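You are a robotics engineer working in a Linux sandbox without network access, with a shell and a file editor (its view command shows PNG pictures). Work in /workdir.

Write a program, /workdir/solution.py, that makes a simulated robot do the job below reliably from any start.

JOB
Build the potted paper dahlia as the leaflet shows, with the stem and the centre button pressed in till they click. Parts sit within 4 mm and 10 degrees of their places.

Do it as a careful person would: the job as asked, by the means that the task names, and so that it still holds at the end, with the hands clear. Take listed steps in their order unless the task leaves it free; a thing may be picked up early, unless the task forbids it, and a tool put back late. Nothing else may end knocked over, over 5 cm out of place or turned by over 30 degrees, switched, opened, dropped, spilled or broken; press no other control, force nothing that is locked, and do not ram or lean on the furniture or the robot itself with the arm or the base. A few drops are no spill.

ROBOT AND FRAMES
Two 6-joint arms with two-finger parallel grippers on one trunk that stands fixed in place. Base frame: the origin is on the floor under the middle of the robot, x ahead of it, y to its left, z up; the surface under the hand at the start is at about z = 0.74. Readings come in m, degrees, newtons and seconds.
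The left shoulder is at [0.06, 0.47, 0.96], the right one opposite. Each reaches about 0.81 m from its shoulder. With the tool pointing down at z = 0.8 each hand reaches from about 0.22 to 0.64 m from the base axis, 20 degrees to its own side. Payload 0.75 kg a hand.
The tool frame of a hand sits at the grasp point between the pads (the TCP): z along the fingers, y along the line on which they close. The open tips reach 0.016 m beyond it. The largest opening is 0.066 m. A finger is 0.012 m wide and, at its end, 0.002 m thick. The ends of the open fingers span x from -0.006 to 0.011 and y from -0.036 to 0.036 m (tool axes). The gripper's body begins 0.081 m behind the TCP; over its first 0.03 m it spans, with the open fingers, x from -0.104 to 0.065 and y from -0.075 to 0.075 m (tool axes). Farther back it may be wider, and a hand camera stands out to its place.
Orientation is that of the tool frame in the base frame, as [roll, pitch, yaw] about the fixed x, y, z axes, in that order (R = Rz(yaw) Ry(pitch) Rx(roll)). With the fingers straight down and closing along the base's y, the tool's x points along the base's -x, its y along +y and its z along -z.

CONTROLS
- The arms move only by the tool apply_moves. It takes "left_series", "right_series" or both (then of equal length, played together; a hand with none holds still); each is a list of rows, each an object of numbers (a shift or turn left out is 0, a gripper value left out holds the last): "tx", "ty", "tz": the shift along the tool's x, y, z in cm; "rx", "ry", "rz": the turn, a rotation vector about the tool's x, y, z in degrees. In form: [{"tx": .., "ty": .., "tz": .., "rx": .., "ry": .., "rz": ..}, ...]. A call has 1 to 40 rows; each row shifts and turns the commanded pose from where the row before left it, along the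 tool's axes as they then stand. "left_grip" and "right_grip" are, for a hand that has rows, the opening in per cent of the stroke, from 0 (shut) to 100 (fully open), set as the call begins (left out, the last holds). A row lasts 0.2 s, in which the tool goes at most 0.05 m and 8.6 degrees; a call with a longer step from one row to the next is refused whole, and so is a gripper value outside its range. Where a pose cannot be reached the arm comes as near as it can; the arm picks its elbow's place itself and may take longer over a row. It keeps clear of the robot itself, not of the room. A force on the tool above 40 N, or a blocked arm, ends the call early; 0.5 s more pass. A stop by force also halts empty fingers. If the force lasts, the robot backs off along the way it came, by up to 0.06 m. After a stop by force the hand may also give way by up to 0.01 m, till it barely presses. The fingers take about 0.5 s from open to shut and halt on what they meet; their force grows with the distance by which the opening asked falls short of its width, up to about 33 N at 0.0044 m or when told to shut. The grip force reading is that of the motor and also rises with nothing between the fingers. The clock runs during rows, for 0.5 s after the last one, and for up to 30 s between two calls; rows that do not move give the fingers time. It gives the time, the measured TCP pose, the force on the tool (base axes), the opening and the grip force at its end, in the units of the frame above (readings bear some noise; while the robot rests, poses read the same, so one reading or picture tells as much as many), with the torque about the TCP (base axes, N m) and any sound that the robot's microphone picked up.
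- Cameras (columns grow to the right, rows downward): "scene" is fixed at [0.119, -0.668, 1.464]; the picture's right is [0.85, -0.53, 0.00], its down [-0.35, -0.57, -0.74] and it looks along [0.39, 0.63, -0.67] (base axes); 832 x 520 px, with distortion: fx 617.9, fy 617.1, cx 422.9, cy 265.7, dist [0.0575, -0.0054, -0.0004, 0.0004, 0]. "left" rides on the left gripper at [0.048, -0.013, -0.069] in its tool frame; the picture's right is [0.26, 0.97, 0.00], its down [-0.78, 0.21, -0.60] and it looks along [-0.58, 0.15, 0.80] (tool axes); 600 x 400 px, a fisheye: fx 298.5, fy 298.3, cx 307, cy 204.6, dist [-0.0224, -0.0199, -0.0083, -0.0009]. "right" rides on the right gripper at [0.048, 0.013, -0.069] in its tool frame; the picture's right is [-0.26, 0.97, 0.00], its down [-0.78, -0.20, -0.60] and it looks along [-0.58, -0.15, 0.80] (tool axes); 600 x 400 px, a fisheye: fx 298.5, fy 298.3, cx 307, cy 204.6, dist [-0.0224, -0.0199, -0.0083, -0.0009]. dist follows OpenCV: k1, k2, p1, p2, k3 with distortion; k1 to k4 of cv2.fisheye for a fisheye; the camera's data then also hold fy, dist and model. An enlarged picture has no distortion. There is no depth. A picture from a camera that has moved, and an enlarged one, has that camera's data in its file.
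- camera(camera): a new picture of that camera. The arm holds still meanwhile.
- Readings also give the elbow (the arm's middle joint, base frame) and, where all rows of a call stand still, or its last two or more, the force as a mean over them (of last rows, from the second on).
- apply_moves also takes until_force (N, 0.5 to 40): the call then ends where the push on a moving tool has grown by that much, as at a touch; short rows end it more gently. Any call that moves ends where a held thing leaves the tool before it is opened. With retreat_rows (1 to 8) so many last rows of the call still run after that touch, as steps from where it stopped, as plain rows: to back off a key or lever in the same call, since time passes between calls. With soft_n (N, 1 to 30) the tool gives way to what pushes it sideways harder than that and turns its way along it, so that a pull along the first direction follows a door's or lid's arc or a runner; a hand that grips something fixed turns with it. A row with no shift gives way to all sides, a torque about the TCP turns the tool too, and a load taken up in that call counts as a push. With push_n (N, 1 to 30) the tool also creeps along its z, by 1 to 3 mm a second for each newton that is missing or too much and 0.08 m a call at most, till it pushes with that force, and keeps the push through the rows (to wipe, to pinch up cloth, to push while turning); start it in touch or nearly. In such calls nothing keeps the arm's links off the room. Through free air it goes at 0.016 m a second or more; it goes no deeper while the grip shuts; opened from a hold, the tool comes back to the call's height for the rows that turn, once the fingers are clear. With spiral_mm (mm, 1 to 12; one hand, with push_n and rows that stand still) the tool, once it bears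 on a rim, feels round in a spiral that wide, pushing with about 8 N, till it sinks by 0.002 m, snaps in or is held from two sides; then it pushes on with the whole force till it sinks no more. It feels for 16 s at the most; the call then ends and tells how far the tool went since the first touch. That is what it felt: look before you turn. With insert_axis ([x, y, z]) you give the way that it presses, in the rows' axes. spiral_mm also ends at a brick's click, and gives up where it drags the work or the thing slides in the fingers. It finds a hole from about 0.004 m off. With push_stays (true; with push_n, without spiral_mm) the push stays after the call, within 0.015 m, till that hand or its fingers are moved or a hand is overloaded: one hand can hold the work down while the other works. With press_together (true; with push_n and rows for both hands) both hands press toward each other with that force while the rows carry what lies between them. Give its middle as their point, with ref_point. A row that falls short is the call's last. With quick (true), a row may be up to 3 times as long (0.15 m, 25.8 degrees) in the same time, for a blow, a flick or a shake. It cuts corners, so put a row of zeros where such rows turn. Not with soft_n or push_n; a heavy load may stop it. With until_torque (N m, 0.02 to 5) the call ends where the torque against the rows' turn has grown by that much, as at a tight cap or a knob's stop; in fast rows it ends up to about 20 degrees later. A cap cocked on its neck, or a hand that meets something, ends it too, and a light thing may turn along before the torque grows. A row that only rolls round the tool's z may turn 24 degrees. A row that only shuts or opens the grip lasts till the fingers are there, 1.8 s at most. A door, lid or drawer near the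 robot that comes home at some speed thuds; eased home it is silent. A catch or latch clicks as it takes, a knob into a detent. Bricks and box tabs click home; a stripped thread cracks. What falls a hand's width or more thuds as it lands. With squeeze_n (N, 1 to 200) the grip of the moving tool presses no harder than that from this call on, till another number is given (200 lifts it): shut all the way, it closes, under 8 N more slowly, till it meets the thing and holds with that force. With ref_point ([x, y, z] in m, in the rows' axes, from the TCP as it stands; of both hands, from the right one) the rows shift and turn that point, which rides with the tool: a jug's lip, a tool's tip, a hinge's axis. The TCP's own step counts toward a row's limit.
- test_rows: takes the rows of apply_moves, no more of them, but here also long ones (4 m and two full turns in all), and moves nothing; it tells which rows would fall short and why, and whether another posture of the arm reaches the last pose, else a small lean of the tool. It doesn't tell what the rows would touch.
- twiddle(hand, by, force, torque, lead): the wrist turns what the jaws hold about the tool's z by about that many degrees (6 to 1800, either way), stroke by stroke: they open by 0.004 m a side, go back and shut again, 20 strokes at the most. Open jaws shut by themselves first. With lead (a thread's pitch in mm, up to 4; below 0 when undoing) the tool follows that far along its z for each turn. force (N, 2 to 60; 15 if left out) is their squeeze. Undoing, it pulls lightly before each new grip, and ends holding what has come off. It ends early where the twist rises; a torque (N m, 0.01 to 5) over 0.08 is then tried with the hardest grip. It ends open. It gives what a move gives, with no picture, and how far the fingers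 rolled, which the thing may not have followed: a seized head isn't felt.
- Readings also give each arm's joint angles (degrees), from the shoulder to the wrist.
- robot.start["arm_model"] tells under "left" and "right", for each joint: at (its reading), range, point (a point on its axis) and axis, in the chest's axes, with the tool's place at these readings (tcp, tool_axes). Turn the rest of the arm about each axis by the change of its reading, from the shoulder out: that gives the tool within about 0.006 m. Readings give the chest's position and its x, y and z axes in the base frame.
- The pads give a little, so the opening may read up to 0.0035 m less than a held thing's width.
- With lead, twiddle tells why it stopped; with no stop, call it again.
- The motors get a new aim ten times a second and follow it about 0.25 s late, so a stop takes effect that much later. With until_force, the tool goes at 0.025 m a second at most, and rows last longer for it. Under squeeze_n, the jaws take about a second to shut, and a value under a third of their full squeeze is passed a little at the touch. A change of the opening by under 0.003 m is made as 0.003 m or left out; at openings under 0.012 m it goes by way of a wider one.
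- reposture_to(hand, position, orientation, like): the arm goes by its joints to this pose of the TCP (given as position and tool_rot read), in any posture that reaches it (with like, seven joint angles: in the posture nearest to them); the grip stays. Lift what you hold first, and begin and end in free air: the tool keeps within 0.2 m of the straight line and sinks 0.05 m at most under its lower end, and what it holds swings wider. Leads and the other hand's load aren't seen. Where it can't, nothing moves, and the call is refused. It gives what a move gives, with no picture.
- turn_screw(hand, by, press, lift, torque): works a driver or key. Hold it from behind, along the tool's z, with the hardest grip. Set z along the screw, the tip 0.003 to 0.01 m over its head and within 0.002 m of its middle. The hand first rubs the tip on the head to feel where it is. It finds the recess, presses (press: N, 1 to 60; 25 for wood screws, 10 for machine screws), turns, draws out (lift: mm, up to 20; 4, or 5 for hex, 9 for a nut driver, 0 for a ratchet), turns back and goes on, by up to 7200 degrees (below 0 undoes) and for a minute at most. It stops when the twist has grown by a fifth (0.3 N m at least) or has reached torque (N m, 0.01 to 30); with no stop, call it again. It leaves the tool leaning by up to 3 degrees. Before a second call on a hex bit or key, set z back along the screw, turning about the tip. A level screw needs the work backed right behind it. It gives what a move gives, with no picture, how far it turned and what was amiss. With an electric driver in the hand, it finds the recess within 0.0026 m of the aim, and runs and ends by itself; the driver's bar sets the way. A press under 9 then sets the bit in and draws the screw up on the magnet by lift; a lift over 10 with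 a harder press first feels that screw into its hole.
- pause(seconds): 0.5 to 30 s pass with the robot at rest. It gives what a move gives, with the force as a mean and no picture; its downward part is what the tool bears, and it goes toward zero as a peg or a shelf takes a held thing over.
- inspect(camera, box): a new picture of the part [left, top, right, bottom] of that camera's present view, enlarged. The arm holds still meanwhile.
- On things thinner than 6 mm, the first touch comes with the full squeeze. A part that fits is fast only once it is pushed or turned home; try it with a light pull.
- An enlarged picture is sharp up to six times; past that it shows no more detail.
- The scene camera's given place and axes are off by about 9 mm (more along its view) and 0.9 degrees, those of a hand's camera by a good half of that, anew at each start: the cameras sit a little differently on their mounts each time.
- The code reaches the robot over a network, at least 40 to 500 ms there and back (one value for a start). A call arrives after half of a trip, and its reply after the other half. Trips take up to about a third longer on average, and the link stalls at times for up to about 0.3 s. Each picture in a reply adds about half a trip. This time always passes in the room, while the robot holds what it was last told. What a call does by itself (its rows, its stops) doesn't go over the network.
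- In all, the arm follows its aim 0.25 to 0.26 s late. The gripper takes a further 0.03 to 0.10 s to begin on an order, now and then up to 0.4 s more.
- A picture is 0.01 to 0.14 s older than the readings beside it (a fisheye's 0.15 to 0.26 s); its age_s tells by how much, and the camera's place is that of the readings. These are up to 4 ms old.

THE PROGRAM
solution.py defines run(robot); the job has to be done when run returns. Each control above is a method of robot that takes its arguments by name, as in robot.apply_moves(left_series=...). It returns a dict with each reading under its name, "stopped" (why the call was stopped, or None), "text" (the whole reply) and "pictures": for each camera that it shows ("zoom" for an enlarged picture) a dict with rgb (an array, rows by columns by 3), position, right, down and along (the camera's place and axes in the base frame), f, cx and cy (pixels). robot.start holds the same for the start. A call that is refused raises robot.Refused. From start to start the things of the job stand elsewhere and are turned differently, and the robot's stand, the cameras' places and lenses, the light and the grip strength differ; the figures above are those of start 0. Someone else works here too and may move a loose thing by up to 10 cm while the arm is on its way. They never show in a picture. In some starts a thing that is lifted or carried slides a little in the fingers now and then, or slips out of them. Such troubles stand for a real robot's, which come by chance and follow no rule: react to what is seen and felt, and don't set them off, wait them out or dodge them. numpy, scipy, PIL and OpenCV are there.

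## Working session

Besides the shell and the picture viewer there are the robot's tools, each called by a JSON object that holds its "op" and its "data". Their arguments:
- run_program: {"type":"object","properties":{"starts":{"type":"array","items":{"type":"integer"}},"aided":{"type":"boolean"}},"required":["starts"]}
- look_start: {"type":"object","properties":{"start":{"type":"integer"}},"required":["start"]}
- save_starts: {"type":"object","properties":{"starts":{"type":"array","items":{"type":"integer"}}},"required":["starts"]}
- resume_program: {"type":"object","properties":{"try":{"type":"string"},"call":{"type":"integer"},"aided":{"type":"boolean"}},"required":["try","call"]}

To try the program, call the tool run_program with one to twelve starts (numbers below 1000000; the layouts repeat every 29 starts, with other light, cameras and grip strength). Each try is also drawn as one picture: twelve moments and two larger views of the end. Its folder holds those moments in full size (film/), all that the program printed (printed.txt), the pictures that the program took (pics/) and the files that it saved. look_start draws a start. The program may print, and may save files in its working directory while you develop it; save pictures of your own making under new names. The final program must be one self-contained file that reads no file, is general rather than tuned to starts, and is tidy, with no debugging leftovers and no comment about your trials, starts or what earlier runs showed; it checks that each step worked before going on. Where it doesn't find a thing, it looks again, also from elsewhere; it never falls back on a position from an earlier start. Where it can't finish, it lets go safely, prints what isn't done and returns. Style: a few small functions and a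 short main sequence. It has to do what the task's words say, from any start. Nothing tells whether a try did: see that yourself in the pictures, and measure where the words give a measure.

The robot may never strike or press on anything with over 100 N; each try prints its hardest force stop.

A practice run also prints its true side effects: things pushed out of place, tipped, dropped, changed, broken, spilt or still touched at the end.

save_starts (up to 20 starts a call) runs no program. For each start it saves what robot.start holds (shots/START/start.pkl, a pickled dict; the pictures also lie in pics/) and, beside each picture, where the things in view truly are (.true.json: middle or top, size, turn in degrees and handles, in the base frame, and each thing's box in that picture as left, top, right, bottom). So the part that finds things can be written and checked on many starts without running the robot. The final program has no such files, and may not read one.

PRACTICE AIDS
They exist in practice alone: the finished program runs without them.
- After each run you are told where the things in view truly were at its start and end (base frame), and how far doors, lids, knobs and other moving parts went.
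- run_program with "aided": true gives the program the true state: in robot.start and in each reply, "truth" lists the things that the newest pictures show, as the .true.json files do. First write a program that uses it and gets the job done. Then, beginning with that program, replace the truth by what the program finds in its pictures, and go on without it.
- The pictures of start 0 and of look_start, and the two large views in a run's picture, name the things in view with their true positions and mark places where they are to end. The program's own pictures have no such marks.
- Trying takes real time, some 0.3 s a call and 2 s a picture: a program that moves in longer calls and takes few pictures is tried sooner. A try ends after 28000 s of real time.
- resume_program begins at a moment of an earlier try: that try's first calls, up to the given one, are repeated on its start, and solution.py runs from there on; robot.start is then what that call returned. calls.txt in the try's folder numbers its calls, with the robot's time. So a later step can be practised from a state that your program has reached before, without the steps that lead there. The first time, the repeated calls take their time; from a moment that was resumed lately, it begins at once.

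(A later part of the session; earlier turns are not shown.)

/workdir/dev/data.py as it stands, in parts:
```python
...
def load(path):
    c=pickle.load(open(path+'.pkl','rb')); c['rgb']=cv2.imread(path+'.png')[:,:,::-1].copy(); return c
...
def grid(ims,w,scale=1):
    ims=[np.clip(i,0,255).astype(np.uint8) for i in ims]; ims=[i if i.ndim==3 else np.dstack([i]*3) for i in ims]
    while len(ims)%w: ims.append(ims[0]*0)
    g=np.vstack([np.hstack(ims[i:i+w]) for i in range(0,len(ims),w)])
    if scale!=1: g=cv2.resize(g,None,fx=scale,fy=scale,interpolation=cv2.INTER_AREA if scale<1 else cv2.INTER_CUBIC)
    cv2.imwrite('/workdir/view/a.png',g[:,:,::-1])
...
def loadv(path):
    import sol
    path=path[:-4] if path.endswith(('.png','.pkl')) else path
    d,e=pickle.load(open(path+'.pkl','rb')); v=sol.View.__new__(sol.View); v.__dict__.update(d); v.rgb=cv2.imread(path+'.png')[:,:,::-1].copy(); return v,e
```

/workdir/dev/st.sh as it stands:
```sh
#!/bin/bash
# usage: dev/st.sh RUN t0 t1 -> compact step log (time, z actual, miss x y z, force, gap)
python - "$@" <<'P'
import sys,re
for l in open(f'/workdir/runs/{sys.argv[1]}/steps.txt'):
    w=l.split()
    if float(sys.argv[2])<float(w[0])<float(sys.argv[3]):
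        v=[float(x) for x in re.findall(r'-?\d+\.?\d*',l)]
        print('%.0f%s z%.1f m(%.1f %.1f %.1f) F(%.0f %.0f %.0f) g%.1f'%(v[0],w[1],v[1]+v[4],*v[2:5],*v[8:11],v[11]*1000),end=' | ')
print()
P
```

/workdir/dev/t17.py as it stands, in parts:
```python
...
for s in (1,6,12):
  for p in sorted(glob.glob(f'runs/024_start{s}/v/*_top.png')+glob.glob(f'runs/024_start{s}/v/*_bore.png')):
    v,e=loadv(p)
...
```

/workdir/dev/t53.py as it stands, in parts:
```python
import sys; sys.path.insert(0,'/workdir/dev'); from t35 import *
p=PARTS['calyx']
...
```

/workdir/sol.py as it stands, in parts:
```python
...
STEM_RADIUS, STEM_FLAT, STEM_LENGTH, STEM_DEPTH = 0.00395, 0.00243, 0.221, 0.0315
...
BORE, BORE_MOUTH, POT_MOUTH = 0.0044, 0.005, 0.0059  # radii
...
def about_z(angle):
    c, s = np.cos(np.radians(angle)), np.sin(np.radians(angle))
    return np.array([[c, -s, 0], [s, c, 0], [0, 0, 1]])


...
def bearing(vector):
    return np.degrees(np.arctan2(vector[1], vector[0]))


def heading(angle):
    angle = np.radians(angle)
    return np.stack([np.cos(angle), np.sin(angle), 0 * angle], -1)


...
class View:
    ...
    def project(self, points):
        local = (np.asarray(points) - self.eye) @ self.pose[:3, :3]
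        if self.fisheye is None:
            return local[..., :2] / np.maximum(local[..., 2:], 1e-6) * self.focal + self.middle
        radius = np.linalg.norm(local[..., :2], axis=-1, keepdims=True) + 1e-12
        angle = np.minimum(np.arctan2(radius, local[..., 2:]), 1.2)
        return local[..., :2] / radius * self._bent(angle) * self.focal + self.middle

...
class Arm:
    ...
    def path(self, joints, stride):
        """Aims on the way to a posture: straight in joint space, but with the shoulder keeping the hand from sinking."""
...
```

```bash
cd /workdir && grep -v '^   ' runs/039_start97/out.txt | awk '$1>1500 && $1<2330' | grep -v ' side ' | cut -c1-165 | grep -v -E '^(17[3-9].|18[0-7].) '; echo; grep -E 'seated|release|regrip|turned' runs/039_start102/out.txt | cut -c1-130 | tail -22
```

```text
1504 turn 50.25 390 0.3376
1525 entry [ 1.2  -1.2   3.93]
1533 122_hold shows 1.523 through 0.8972 moved [-0.1  -0.47  0.04] at [5.68 0.66 1.9 ] T TRUE cream [ 493   62 1003] yaw -58.0 tilt 19
1533 123_petals turn 29.66 off 0.5666 T TRUE cream [ 493   62 1003] yaw -58.0 tilt 19
1546 entry [-0.29  0.86 -0.85]
1547 124_in shows 1.272 T TRUE cream [494  64 979] yaw -57.0 tilt 19
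1552 release True 1.073 [ 2.96 -2.74 14.07]
1558 === thread stamen ring right 84.55 40 59.08 40 0.9042 1.222
1569 125_top shows 1.444 off [-0.7 -5.3  0. ]
1570 126_seated name cream ring turn 165 off -20.52 T TRUE peach [494  58 945] yaw 99.0 tilt 0
1598 regrip (np.float64(42.84213393504476), 40) 0.0068 [0.11 0.38 3.27]
1605 regrip (np.float64(42.84213393504476), 40) 0.0068 [-0.44  0.05 -0.93]
1623 127_top shows 1.451 off [0.  0.3 0. ]
1624 128_seated name cream ring turn 165 off -20.87 T TRUE peach [494  58 945] yaw 99.0 tilt 0
1652 regrip (np.float64(42.85811938425209), 40) 0.0065 [-1.34 -1.02 -0.47]
1657 regrip (np.float64(42.85811938425209), 40) 0.0065 [-0.    0.24  1.08]
1674 129_top shows 1.455 off [ 0.  -0.2  0. ]
1676 130_seated name cream ring turn 165 off -19.32 T TRUE peach [494  58 945] yaw 99.0 tilt 0
1704 regrip (np.float64(42.84746363554147), 40) 0.0068 [-0.6  -0.43 -0.96]
1708 regrip (np.float64(42.84746363554147), 40) 0.0065 [-0.43  0.29 -0.83]
1726 131_top shows 1.467 off [-0.2  0.1  0. ]
1727 132_seated name cream ring turn 165 off -19.15 T TRUE peach [493  58 945] yaw 99.0 tilt 0
1956 survey [0.49 0.06 0.79] [0.61 0.13 0.74] 
1956 leaning cream ring [302.16 103.44 750.94] [ 0.38 -0.15  0.  ] 1.218 1.486 0.964 16
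1956 parts lost ['stamen ring'] built 12 []
1956 === thread cream ring left -112.5 30 -90.98 30 0.3973 0.2375
1997 156_top shows 1.418 off [0.4 1.9 0. ]
1999 157_seated name peach ring turn 142.5 off 1.079 T TRUE peach [494  58 945] yaw 99.0 tilt 0
2021 158_hover name cream ring shows 2.323 off [-0.34  0.79  0.97] T TRUE cream [307 104 749] yaw -171.0 tilt 0
2031 gripped 0.0163 [ 0.93 -1.9   1.58]
2034 159_hold shows 1.626 through 0.8769 moved [ 0.54 -1.27 -3.11] at [ 2.52  0.47 -0.11] T TRUE cream [305 107 787] yaw -179.0 tilt 1
2034 160_petals turn 9.793 off -10.28 T TRUE cream [305 107 787] yaw -179.0 tilt 1
2042 turn 21.18 390 0.147
2052 161_hold shows 1.903 through 1.172 moved [0.07 0.13 1.48] at [ 3.17  0.35 -1.44] T TRUE cream [494  61 995] yaw -149.0 tilt 2
2052 162_petals turn 30 off -0.05724 T TRUE cream [494  61 995] yaw -149.0 tilt 2
2063 entry [-0.78 -0.57 -0.44]
2064 163_in shows 1.491 T TRUE cream [493  59 978] yaw -149.0 tilt 2
2069 release True -0.3723 [-0.58 -0.09  0.19]
2075 MISHAP the stamen ring is not to be seen
2157 survey [0.49 0.06 0.79] [0.61 0.13 0.74] 
2157 parts lost ['stamen ring'] built 13 []
2157 MISHAP the stamen ring is not to be seen
2271 survey [0.49 0.06 0.79] [0.61 0.13 0.74] 
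2271 parts lost ['stamen ring'] built 13 []
2271 MISHAP the stamen ring is not to be seen

1205 release True -0.2492 [0.08 0.46 0.15]
1225 086_seated name crimson ring turn 75.5 off -0.03957 T TRUE crimson [493  76 901] yaw -75.0 tilt 0
1309 release True 4.18 [-0.09 -0.1   0.85]
1401 097_seated name dark pink ring turn 90.5 off 4.749 T TRUE dark [492  76 913] yaw 34.0 tilt 0
1485 release True -0.4325 [0.61 0.31 0.11]
1506 105_seated name rose pink ring turn 75.5 off -0.1154 T TRUE rose [492  76 924] yaw 39.0 tilt 0
1608 release True -0.4015 [0.28 0.33 0.19]
1630 115_seated name coral ring turn 93.5 off -12.22 T TRUE coral [492  75 935] yaw -170.0 tilt 0
1659 regrip (np.float64(-13.090004599917357), 30) 0.0162 [0.98 0.23 0.08]
1660 116_seated name coral ring turn 93.5 off -12.3 T TRUE coral [492  75 938] yaw -171.0 tilt 0
1670 turned 0.0162 [ 1.25 -0.43 -0.1 ]
1691 118_seated name coral ring turn 93.5 off 1.346 T TRUE coral [493  75 935] yaw -157.0 tilt 0
1796 release True -0.6671 [0.4  0.34 0.49]
1808 128_seated name peach ring turn 75.5 off -2.764 T TRUE peach [493  75 946] yaw 118.0 tilt 0
1890 release True -1.585 [0.46 0.13 0.43]
1909 136_seated name cream ring turn 98 off -9.443 T TRUE cream [492  75 955] yaw -137.0 tilt 0
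1915 138_seated name cream ring turn 98 off -9.378 T TRUE cream [492  75 955] yaw -137.0 tilt 0
1922 140_seated name cream ring turn 98 off -9.399 T TRUE cream [492  75 955] yaw -137.0 tilt 0
1929 142_seated name cream ring turn 98 off -9.283 T TRUE cream [492  75 955] yaw -137.0 tilt 0
1936 144_seated name cream ring turn 98 off -9.396 T TRUE cream [492  75 955] yaw -137.0 tilt 0
2036 release True 0 [0.55 0.01 1.74]
2157 release True 0 [ 1.98  0.05 -0.84]
```

```bash
cd /workdir && grep -v '^   ' runs/039_start95/out.txt | grep -v ' side ' | awk '/missed/{p=1} p' | cut -c1-165 | head -48; grep -E '===|MISHAP' runs/039_start95/out.txt | cut -c1-100
```

```text
316 MISHAP the fingers missed the sleeve
419 survey [0.38 0.09 0.79] [0.67 0.14 0.74] 
419 parts lost [] built 0 []
419 === thread felt disc left -8.136 30 -21.03 30 0.275 0.0125
454 043_top shows 1.394 off [-0.4 -0.5  0. ]
476 044_hover name felt disc shows 2.136 off [-0.41 -1.08 -0.66] T TRUE felt [371 -28 745] yaw -114.0 tilt 0
488 gripped 0.0502 [-0.24  1.04 -0.74]
492 045_hold shows 2.099 through 1.466 moved [-2.38  1.13 -0.46] at [ 4.96  0.3  -7.77] T TRUE felt [370 -26 781] yaw -117.0 tilt 1
500 turn -12.93 -12.93 0
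511 046_hold shows 2.009 through 1.588 moved [-0.   -0.02 -0.12] at [ 4.9   0.32 -7.66] T TRUE felt [382  91 995] yaw -131.0 tilt 2
522 entry [ 1.4  -1.05  2.94]
526 047_in shows 1.267 T TRUE felt [380  92 974] yaw -132.0 tilt 14
537 release True 0 [-0.33  0.07 -0.09]
545 === thread sleeve left -111.9 30 -79.1 30 0.519 0.0125
559 048_top shows 1.326 off [-0.7  0.3  0. ]
582 049_hover name sleeve shows 2.294 off [-1.77 -0.07 -1.44] T TRUE sleeve [268 128 750] yaw 75.0 tilt 0
594 gripped 0.0133 [ 0.7   0.05 -0.46]
598 050_hold shows 2.174 through 1.601 moved [ 0.59  1.15 -1.65] at [ 7.27  0.27 -9.43] T TRUE sleeve [267 130 789] yaw 77.0 tilt 1
605 turn 32.65 32.65 0
616 051_hold shows 2.044 through 1.669 moved [0.03 0.19 0.98] at [  7.61   0.19 -10.36] T TRUE sleeve [ 381   90 1000] yaw 110.0 tilt 0
629 entry [-0.13  0.14 -1.  ]
633 052_in shows 1.495 T TRUE sleeve [381  90 969] yaw 110.0 tilt 0
643 release True 0 [ 0.62 -0.17  0.74]
651 === thread large leaves left 15.94 30 -18.14 30 0.08886 0.05
662 053_top shows 1.306 off [ 1.2 -0.5  0. ]
686 054_hover name large leaves shows 2.23 off [ 1.37 -0.34  0.55] T TRUE large [622 278 746] yaw -102.0 tilt 0
698 gripped 0.015 [ 0.33 -1.11  0.76]
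702 055_hold shows 2.075 through 1.582 moved [-1.26 -1.64  0.56] at [ 4.65  0.12 -6.31] T TRUE large [620 278 781] yaw -96.0 tilt 0
702 056_petals turn 78.07 off 5.5 T TRUE large [620 278 782] yaw -96.0 tilt 0
710 turn 49.32 45 0.07205
722 057_hold shows 1.978 through 1.761 moved [-0.   -0.01 -0.08] at [ 4.61  0.13 -6.24] T TRUE large [382  90 996] yaw -135.0 tilt 1
722 058_petals turn 44.69 off 0 T TRUE large [382  90 996] yaw -135.0 tilt 1
739 entry [ 1.29 -1.42  3.  ]
742 059_in shows 0.9785 T TRUE large [382  91 975] yaw -134.0 tilt 16
752 060_hold shows 1.808 through 1.31 moved [ 0.65 -0.93 -2.37] at [ 4.29  0.79 -3.72] T TRUE large [382  91 996] yaw -134.0 tilt 16
752 061_petals turn 45.56 off 3.5 T TRUE large [382  91 996] yaw -134.0 tilt 16
752 shifted [12.91  4.08  3.43]
756 turn 53.12 45 0.5782
775 entry [ 1.34 -0.55  1.26]
789 062_hold shows 1.533 through 0.713 moved [ 2.43 -2.07 -4.37] at [3.59 1.63 1.58] T TRUE large [ 381   90 1000] yaw -137.0 tilt 19
789 063_petals turn 45.02 off 2.5 T TRUE large [ 381   90 1000] yaw -137.0 tilt 19
796 entry [0.18 0.15 1.15]
800 064_in shows 0.3726 T TRUE large [380  92 984] yaw -137.0 tilt 18
810 065_hold shows 1.56 through 0.6988 moved [ 0.41 -0.55 -2.09] at [2.62 1.96 3.52] T TRUE large [ 379   94 1004] yaw -137.0 tilt 19
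810 066_petals turn 47.85 off 1 T TRUE large [ 379   94 1003] yaw -137.0 tilt 19
826 entry [ 1.05 -0.51  0.61]
830 067_in shows 0.2427 T TRUE large [380  94 985] yaw -137.0 tilt 19
840 068_hold shows 1.554 through 0.6994 moved [-0.01  0.03  0.  ] at [2.61 1.94 3.5 ] T TRUE large [ 379   94 1006] yaw -137.0 tilt 19
270 === relocate sleeve right 96.58 30 0.3521 [ 0.29 -0.07  0.76] 113.3 30
316 MISHAP the fingers missed the sleeve
419 === thread felt disc left -8.136 30 -21.03 30 0.275 0.0125
545 === thread sleeve left -111.9 30 -79.1 30 0.519 0.0125
651 === thread large leaves left 15.94 30 -18.14 30 0.08886 0.05
885 MISHAP a part does not go on the stem
1014 === thread large leaves left -54.26 30 -79.01 30 0.0875 0.0125
1154 === thread sleeve right 108.8 30 71.55 30 0.2569 0.4795
1271 === thread small leaves right -24.04 30 49.27 30 0.3875 0.4763
1380 === thread sleeve left -120.7 30 -79.08 30 1.538 0.0125
1552 === thread calyx left -73.52 30 -76.17 30 0.275 0.025
1687 === thread crimson ring left -91.82 30 -73.14 30 0.4625 0.0625
1850 === thread dark pink ring right 59.77 30 71.52 30 0.0125 0.4721
1957 === thread rose pink ring left -57.66 30 -18.01 30 0.4945 0.05
2177 MISHAP a part does not go on the stem
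2302 === thread rose pink ring left -51.69 30 -24.05 30 0.3573 0.025
2540 MISHAP a part does not go on the stem
2670 === thread rose pink ring left -45.68 30 -24.05 30 0.2745 0.025
2907 MISHAP a part does not go on the stem
3039 === thread rose pink ring left -42.67 30 -27.06 30 0.1834 0.0625
3154 === thread coral ring left 44.22 30 -21.12 30 0.35 0.0125
3384 MISHAP a part does not go on the stem
3514 === thread coral ring left -68.07 30 -76.05 30 0.35 0.025
3628 === thread peach ring right 97.36 30 68.49 30 0.275 0.4737
3742 === thread cream ring left -93 30 -72.99 30 0.35 0.0625
3865 === thread stamen ring left -69.39 30 -79.18 30 0.0125 0.0125
3954 === thread button left -93.27 30 -79.17 30 0.35 0.0125
```

```bash
cd /workdir && dev/st.sh 039_start95 711 742; echo; grep -v '^   ' runs/039_start95/out.txt | awk '$1>1950 && $1<2080' | cut -c1-150; dev/st.sh 039_start95 2030 2075
```

```text
717l z1008.3 m(-0.4 -0.6 -3.0) F(2 -1 1) g14.6 | 718l z1004.2 m(-0.5 -0.9 -0.6) F(1 -1 2) g14.6 | 719l z999.1 m(-0.9 0.2 -1.4) F(2 -2 2) g14.6 | 720l z998.6 m(-0.7 -0.6 1.0) F(1 -1 2) g14.6 | 720l z998.1 m(-0.4 -1.1 2.4) F(0 0 2) g14.6 | 721l z995.6 m(-0.7 -0.5 1.6) F(-0 -1 1) g14.6 | 722l z992.9 m(0.2 -0.1 1.2) F(-0 -0 2) g14.6 | 724l z990.0 m(0.9 0.0 -0.3) F(-0 0 2) g14.6 | 726l z988.2 m(1.2 -0.3 -0.2) F(-1 1 -0) g14.6 | 727l z984.2 m(0.6 0.4 -2.5) F(1 -1 1) g14.6 | 728l z983.8 m(0.6 0.4 -1.0) F(0 1 1) g14.6 | 730l z983.5 m(0.7 0.6 -1.3) F(0 -1 0) g14.6 | 731l z983.1 m(0.3 1.0 -1.7) F(-1 1 1) g14.6 | 732l z982.4 m(-0.4 1.9 -2.4) F(-0 3 -2) g14.6 | 734l z982.9 m(-0.0 1.2 -1.9) F(-1 1 1) g14.6 | 735l z983.0 m(0.7 -0.3 2.8) F(-1 -1 2) g14.6 | 736l z980.3 m(0.6 -0.4 1.9) F(0 0 2) g14.6 | 738l z979.2 m(0.9 -0.7 2.5) F(2 -2 4) g14.6 | 739l z977.8 m(1.3 -1.4 3.0) F(1 -2 4) g14.6 | 740l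 z974.8 m(0.5 0.2 -0.0) F(0 -1 1) g14.5 | 741l z973.9 m(0.5 0.3 1.1) F(0 -1 2) g14.6 | 742l z971.9 m(0.2 -0.1 0.8) F(0 -1 2) g14.6 | 

1957 === thread rose pink ring left -57.66 30 -18.01 30 0.4945 0.05
1976 155_top shows 1.406 off [-1.7  0.7  0. ]
1977 156_seated name dark pink ring turn 80 off -0.04897 T TRUE dark [381  91 912] yaw 20.0 tilt 0
2003 157_hover name rose pink ring shows 2.365 off [-1.79 -0.69  0.08] T TRUE rose [ 346 -160  748] yaw -47.0 tilt 0
2015 gripped 0.0172 [ 0.7  -0.59  1.9 ]
2018 158_hold shows 1.84 through 1.327 moved [-0.35  0.32  0.15] at [ 3.65  0.4  -3.92] T TRUE rose [ 346 -158  779] yaw -35.0 tilt 1
2018 159_petals turn -11.58 off 12.57 T TRUE rose [ 346 -158  779] yaw -35.0 tilt 1
2027 turn 40.55 389 0.1924
2038 160_hold shows 1.948 through 1.294 moved [0.01 0.2  1.05] at [ 4.07  0.19 -4.88] T TRUE rose [383  89 998] yaw -6.0 tilt 1
2038 161_petals turn 29.12 off -0.8562 T TRUE rose [383  89 998] yaw -6.0 tilt 1
2051 entry [ 1.76 -1.16  3.2 ]
2064 162_hold shows 1.585 through 0.677 moved [ 0.7  -1.37 -4.62] at [ 2.98  1.17 -0.24] T TRUE rose [383  89 997] yaw -5.0 tilt 23
2064 163_petals turn 27.99 off 3.956 T TRUE rose [383  89 997] yaw -5.0 tilt 23
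2072 entry [ 0.27 -0.13  0.85]
2075 164_in shows 0.464 T TRUE rose [382  91 981] yaw -4.0 tilt 23
2032l z1011.0 m(0.2 -0.6 -1.1) F(2 -0 2) g16.5 | 2033l z1005.1 m(-0.2 0.1 -0.6) F(1 -0 2) g16.5 | 2034l z1001.8 m(-0.4 0.3 0.6) F(1 -1 1) g16.5 | 2035l z999.3 m(-0.2 -0.1 1.0) F(0 -0 2) g16.5 | 2036l z997.9 m(-0.1 -0.4 1.6) F(-1 -0 2) g16.5 | 2037l z995.0 m(-0.2 -0.4 0.4) F(0 -1 2) g16.5 | 2038l z993.1 m(-0.1 -0.4 0.8) F(0 0 1) g16.5 | 2040l z988.9 m(0.3 -0.8 -1.3) F(0 -1 2) g16.5 | 2042l z986.6 m(0.2 -0.1 -1.6) F(0 1 -0) g16.5 | 2043l z986.1 m(0.3 -0.5 -0.4) F(0 -0 1) g16.5 | 2044l z983.8 m(0.8 0.4 -0.5) F(1 -2 2) g16.5 | 2046l z982.9 m(0.1 -0.1 -1.4) F(1 1 1) g16.5 | 2047l z979.9 m(0.1 0.4 -0.1) F(1 -2 1) g16.5 | 2048l z979.0 m(0.8 -0.1 0.9) F(1 1 3) g16.5 | 2050l z977.8 m(1.4 -0.1 1.4) F(0 -1 4) g16.5 | 2051l z977.5 m(1.8 -1.2 3.2) F(1 -2 5) g16.5 | 2052l z977.5 m(1.7 -1.1 2.4) F(0 -1 6) g16.3 | 2053l z977.1 m(1.8 -1.4 3.7) F(1 -3 9) g16.5 | 2054l z976.2 m(1.7 -1.0 4.5) F(3 -3 10) g16.5 | 2055l z976.1 m(1.7 -0.9 5.8) F(3 -3 11) g16.3 | 2056l z986.0 m(-1.2 0.3 1.7) F(0 -1 -3) g16.3 | 2057l z990.3 m(-0.7 -0.1 0.0) F(-0 -1 -3) g16.3 | 2058l z1000.7 m(-1.1 0.4 0.4) F(1 -1 -3) g16.3 | 2059l z1008.0 m(-1.1 0.8 -0.3) F(0 -1 -3) g16.3 | 2060l z1003.4 m(-0.5 0.3 0.9) F(0 -1 2) g16.3 | 2061l z999.2 m(0.4 -0.8 0.4) F(1 -0 1) g16.3 | 2062l z996.0 m(0.1 -0.3 -0.3) F(0 0 1) g16.3 | 2062l z994.8 m(-0.0 -0.4 0.2) F(0 -1 2) g16.3 | 2063l z993.4 m(-0.2 -0.3 0.5) F(-0 -1 2) g16.3 | 2064l z991.2 m(-0.4 -0.1 -0.1) F(-0 0 2) g16.3 | 2067l z986.8 m(0.1 0.3 -2.1) F(1 -2 2) g16.3 | 2068l z983.0 m(0.1 0.6 -1.2) F(0 -0 2) g16.3 | 2069l z980.9 m(-0.5 0.7 -1.6) F(-1 1 -0) g16.3 | 2071l z980.2 m(0.6 0.1 -0.6) F(-2 2 0) g16.3 | 2072l z979.8 m(0.3 -0.1 0.8) F(2 -0 2) g16.3 | 2073l z977.9 m(0.6 -0.5 -0.1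) F(2 -2 2) g16.3 | 2074l z977.1 m(0.5 -0.5 0.8) F(1 -2 3) g16.3 | 2075l z975.0 m(0.0 0.0 0.1) F(1 -2 3) g16.3 | 
```

```bash
cd /workdir && cat > dev/t54.py <<'P'
import sys,re; sys.path.insert(0,'/workdir/dev'); from data import *
from sol import *
np.set_printoptions(precision=1,suppress=True)
d='runs/'+sys.argv[1]+'/v/'; ims=[]
for n in sys.argv[2:]:
    f=glob.glob(d+n+'_*.png')[0]; tops=[g for g in sorted(glob.glob(d+'*_top.png')) if g<=f]
    v,e=loadv(f); top=loadv(tops[-1])[1]['found']
    im=v.rgb.copy()
    def circ(c,r,col): cv2.polylines(im,[v.project(c+r*heading(np.arange(0,360,15))).astype(np.int32)],True,col,1,cv2.LINE_AA)
    circ(top,STEM_FLAT,(255,255,0))
    if 'foot' in e: circ(e['top'],BORE_MOUTH,(255,0,0)); circ(e['foot'],BORE,(0,255,255))
    cv2.putText(im,f[len(d):],(4,16),0,0.6,(255,255,255)); c=v.project(e.get('top',top)).astype(int); c=np.clip(c,200,400); 
    im=im[c[1]-200:c[1]+200,c[0]-200:c[0]+200].copy(); cv2.putText(im,f[len(d):],(4,16),0,0.6,(255,255,255)); ims.append(im)
grid(ims,4)
P
python dev/t54.py 039_start95 043 046 053 057 155 160 162 051
```

```text
(no output)
```

View /workdir/view/a.png

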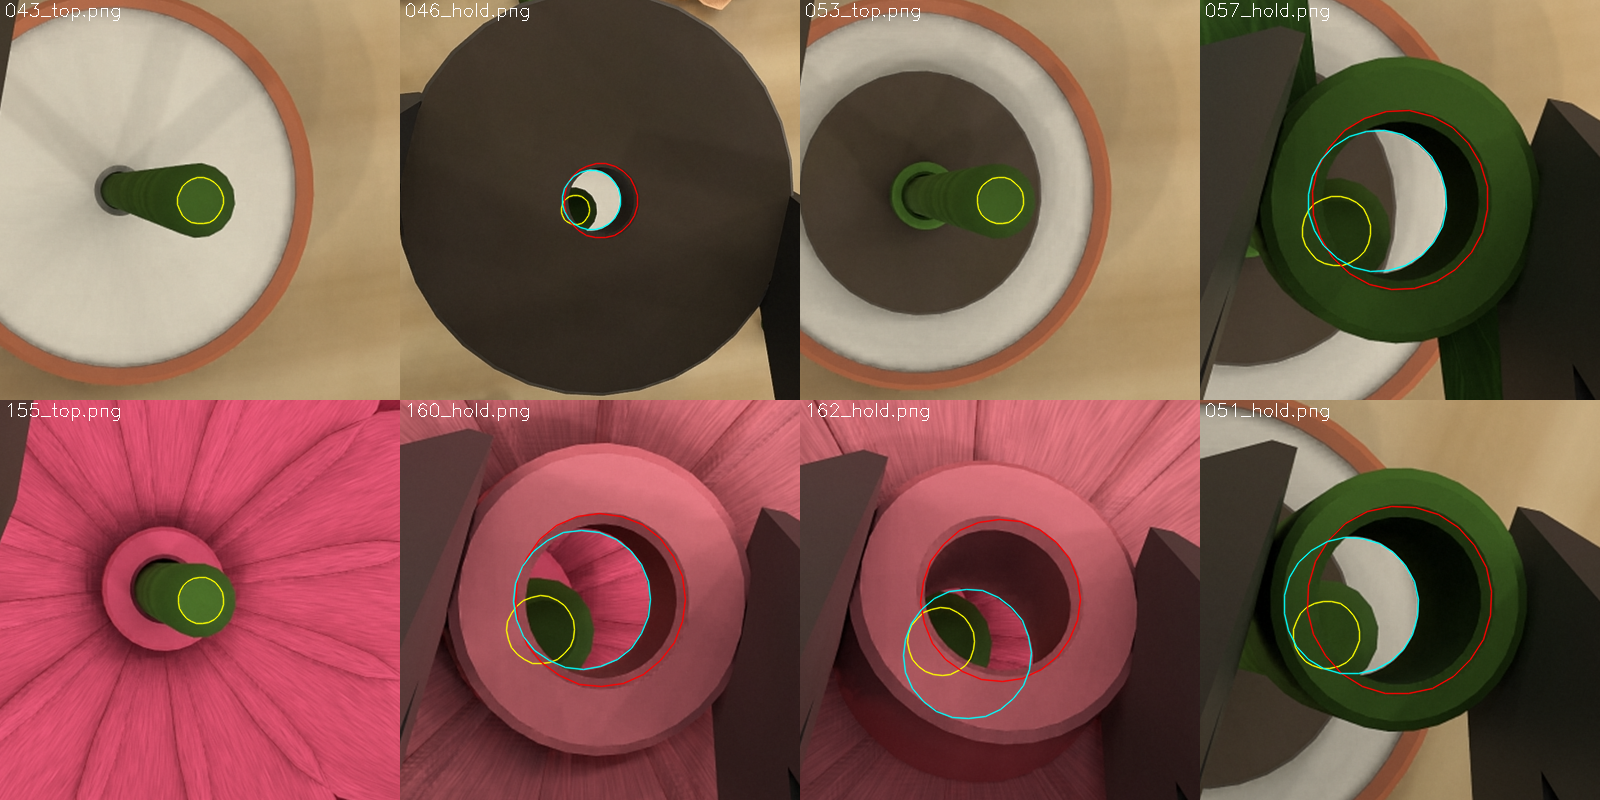

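```bash
cd /workdir && python - <<'P'
import sys,re; sys.path.insert(0,'/workdir/dev'); from data import *
from sol import *
np.set_printoptions(precision=1,suppress=True)
d='runs/039_start95/v/'
for n in '046 051 057 160 162'.split():
    f=glob.glob(d+n+'_*.png')[0]; tops=[g for g in sorted(glob.glob(d+'*_top.png')) if g<=f]
    v,e=loadv(f); v0,e0=loadv(tops[-1]); top=e0['found']
    print(n,'stem',top*1000,'top',(e['top']-top)*1000,'foot',(e['foot']-top)*1000,'eye',(v.eye-top)*1000,'eye0',(v0.eye-top)*1000,'hand',(v.hand[:3,3]-top)*1000, e['T'])
P
grep -E 'calibration' runs/039*/out.txt; cat src/50_calibrate.py
```

```text
046 stem [377.1  90.7 976.5] top [ 1.6 -1.4 22.7] foot [ 1.6 -1.4 12.3] eye [  4.3  11.1 117.5] eye0 [  3.3  15.7 155.9] hand [ 1.2 -0.7 13.7] TRUE felt [382  91 995] yaw -131.0 tilt 2
051 stem [376.4  91.  976.5] top [ 0.5 -1.6 32.1] foot [ 0.6 -1.7 12.7] eye [ 12.8   6.4 122.9] eye0 [ 14.    4.9 158.2] hand [ 0.6 -0.2 19.3] TRUE sleeve [ 381   90 1000] yaw 110.0 tilt 0
057 stem [377.6  90.5 976.5] top [ 1.8 -1.5 24.3] foot [ 1.8 -1.6 12.9] eye [  3.6  11.6 120.4] eye0 [  1.6  16.4 155.7] hand [ 1.  -0.8 16.6] TRUE large [382  90 996] yaw -135.0 tilt 1
160 stem [377.9  89.7 976.5] top [ 1.6 -2.  22.5] foot [ 1.6 -2.  13.1] eye [  5.2  10.  120.1] eye0 [  4.2  14.6 155.7] hand [ 0.8 -1.1 16.3] TRUE rose [383  89 998] yaw -6.0 tilt 1
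162 stem [377.9  89.7 976.5] top [ 2.  -2.8 16.4] foot [-1.  -0.9  7. ] eye [  4.7  10.5 118.7] eye0 [  4.2  14.6 155.7] hand [ 0.5 -0.5 14.8] TRUE rose [383  89 997] yaw -5.0 tilt 23
runs/039_start100/out.txt:78 calibration 0.4002
runs/039_start101/out.txt:76 calibration 0.4362
runs/039_start102/out.txt:82 calibration 0.3824
runs/039_start103/out.txt:80 calibration 0.4252
runs/039_start105/out.txt:88 calibration 0.4059
runs/039_start106/out.txt:76 calibration 0.4714
runs/039_start87/out.txt:91 calibration 0.3328
runs/039_start89/out.txt:87 calibration 0.4248
runs/039_start95/out.txt:86 calibration 0.3875
runs/039_start96/out.txt:75 calibration 0.3759
runs/039_start97/out.txt:76 calibration 0.2968
runs/039_start98/out.txt:75 calibration 0.4046


# ---------------------------------------------------------------- self-calibration

# likely errors of the joints' zeros, the arm's foot (shift, turn) and the camera's mount (shift, turn)
ERROR_SPREAD = np.repeat([1.0, 3.0, 0.008, 0.5, 0.004, 0.5], 3)
FINGERTIPS = np.array([[0.008, -0.0335, 0.016], [0.008, 0.0335, 0.016]])


def set_errors(arm, errors):
    errors = errors * ERROR_SPREAD
    foot = frame(shoulder(arm.hand))
    arm.offsets = errors[:6]
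    arm.base = foot @ frame(errors[6:9], turn(errors[9:12])) @ np.linalg.inv(foot)
    arm.mount = frame(errors[12:15], turn(errors[15:18]))


def calibrate(arms, shots):
    """Adjusts the arms' errors until the pictures agree on where the parts lie; gives the misfit in pixels."""
    seen = [(index, s) for index, (arm, picture) in enumerate(shots) for s in sightings(arm.view_of(picture)) if s.whole and s.name != "sleeve"]
    names = sorted({s.name for _, s in seen})
    places = np.array([np.median([s.position for _, s in seen if s.name == name], axis=0) for name in names])
    seen = [(index, s) for index, s in seen if apart(s.position, places[names.index(s.name)]) < 0.08]
    which_shot, which_place = np.array([(index, names.index(s.name)) for index, s in seen]).T
    rays = np.array([unit(s.position - s.view.eye) @ s.view.pose[:3, :3] for _, s in seen])
    postures = [(arm, arm.joints_in(picture)) for arm, picture in shots]
    tip_rays = [fingertip_rays(arm, [picture for owner, picture in shots if owner is arm]) for arm in arms]
    count = len(arms) * len(ERROR_SPREAD)

    def misfits(x):
        for arm, errors in zip(arms, np.split(x[:count], len(arms))):
            set_errors(arm, errors)
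        poses = np.array([arm.camera_at(joints) for arm, joints in postures])[which_shot]
        points = places + np.pad(x[count:].reshape(-1, 2), ((0, 0), (0, 1))) * 0.01
        parts = np.einsum("ni,nij->nj", unit(points[which_place] - poses[:, :3, 3]), poses[:, :3, :3]) - rays
        tips = [unit(apply(np.linalg.inv(arm.mount @ arm.camera), FINGERTIPS)) - tip for arm, tip in zip(arms, tip_rays)]
        return 300 * np.vstack([parts, *tips])

    x = np.zeros(count + 2 * len(names))
    for scale in (10.0, 3.0, 1.2, 1.2):
        weights = 1 / np.hypot(1, np.linalg.norm(misfits(x), axis=1, keepdims=True) / scale)
        x = least_squares(lambda y: np.r_[(misfits(y) * weights).ravel(), 0.6 * y[:count]], x, max_nfev=4).x
    dbg('calibration', np.median(np.linalg.norm(misfits(x), axis=1)))
    return np.median(np.linalg.norm(misfits(x), axis=1))


def fingertip_rays(arm, pictures):
    """Rays, in the camera's axes, to the upper corners of the open fingers, which alone stay dark in all pictures."""
    view = View(pictures[0], arm.camera)
    brightest = np.max([p["rgb"][..., 1] / np.percentile(p["rgb"][..., 1], 90) for p in pictures], axis=0).astype(np.float32)
    rays = []
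    for tip in FINGERTIPS:
        middle = view.project(tip)
        outward = unit(view.project(tip + (0.001, -0.001 * np.sign(tip[1]) * 0.6, 0.001)) - middle)
        pixels = plan_grid(np.r_[middle, 0], 45, 0.25)[..., :2].astype(np.float32)
        patch = cv2.remap(brightest, pixels[..., 0], pixels[..., 1], cv2.INTER_CUBIC)
        finger = max(outlines(patch < 0.55, 3), key=cv2.contourArea)[:, 0]
        corner = finger[np.argsort(finger @ outward)[-5:]]
        rays.append(view.ray(pixels[corner[:, 1], corner[:, 0]].mean(axis=0)) @ arm.camera[:3, :3])
    return np.array(rays)
```

```bash
cd /workdir && cat dev/resume.py; python - <<'P'
import sys,re; sys.path.insert(0,'/workdir/dev'); from data import *
from sol import *
np.set_printoptions(precision=1,suppress=True)
# ring-over-stem offset in the picture at the first hover, against the logged miss
for d in sorted(glob.glob('runs/039_start*')):
    S=[(float(l.split()[0]),[float(x) for x in re.findall(r'-?\d+\.?\d*',l)][2:5]) for l in open(d+'/steps.txt')]
    R=[]; arm=False
    for l in open(d+'/out.txt'):
        w=l.split()
        if len(w)>1 and w[1].endswith('_top'): top=pickle.load(open(f'{d}/v/{w[1]}.pkl','rb'))[1]['found']
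        if len(w)>1 and w[1]=='turn': arm=True
        if arm and w[1].endswith('_hold'):
            v,e=pickle.load(open(f'{d}/v/{w[1]}.pkl','rb')); arm=False
            m=[v for t,v in S if t<=int(w[0])+0.5][-1]; b=bearing(v['hand'][:3,2])
            R.append(about_z(-b)@((e['top']-top)*1000-np.array(m)-np.array([float(x) for x in re.findall(r'-?\d+\.?\d*',l.split('moved')[1])][:3])))
    print(d[9:],np.array(R)[:,0],np.array(R)[:,1].mean().round(1))
P
```

```text
def restore(path):
    def init(self, robot):
        d, arms, _ = pickle.load(open(path, 'rb'))
        class R: start = FIRST
        self.__dict__.update(d); self.loose = [Thing(*t) for t in d['loose']]; self.views = [None]; self.arms = []
        for a in arms:
            arm = Arm.__new__(Arm); arm.__dict__.update(a); arm.robot = robot; self.arms.append(arm)
        Arm.reply = robot.start; robot.start['pictures'] = FIRST['pictures']
        survey = self.survey
        def first(): self.survey = survey
        self.survey = first
    Bench.__init__ = init
start100 [-0.3 -0.3 -0.6 -1.6  0.3 -0.5 -0.4 -0.5 -0.   0.1 -0.6  0.1 -0.3  0.3
 -1.7] -0.6
start101 [ 0.1 -0.1 -0.2  0.6  0.1 -0.2  0.7  0.1  0.   0.   0.5 -0.1 -0.3  0.4
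 -0.1] 0.2
start102 [ 0.2  1.   0.1  0.  -0.4  0.1  0.7  0.7 -0.7  1.1  0.2  0.6  0.7 -0.6
  0.7] -1.4
start103 [  0.8   0.8   0.4   1.8   1.7   1.5   1.    0.6   1.8 214.8   0.5   1.6
   0.5   1.1 -10.5   1.5   0.9] -12.9
start105 [  -0.    -0.2  170.5   -0.4    0.3   -0.     0.5    0.3 -121.6    0.3
   -0.     0.4   -0.1    0.1    0.4    0.2   -0.1] -5.7Traceback (most recent call last):
  File "<stdin>", line 16, in <module>
IndexError: too many indices for array: array is 1-dimensional, but 2 were indexed
```

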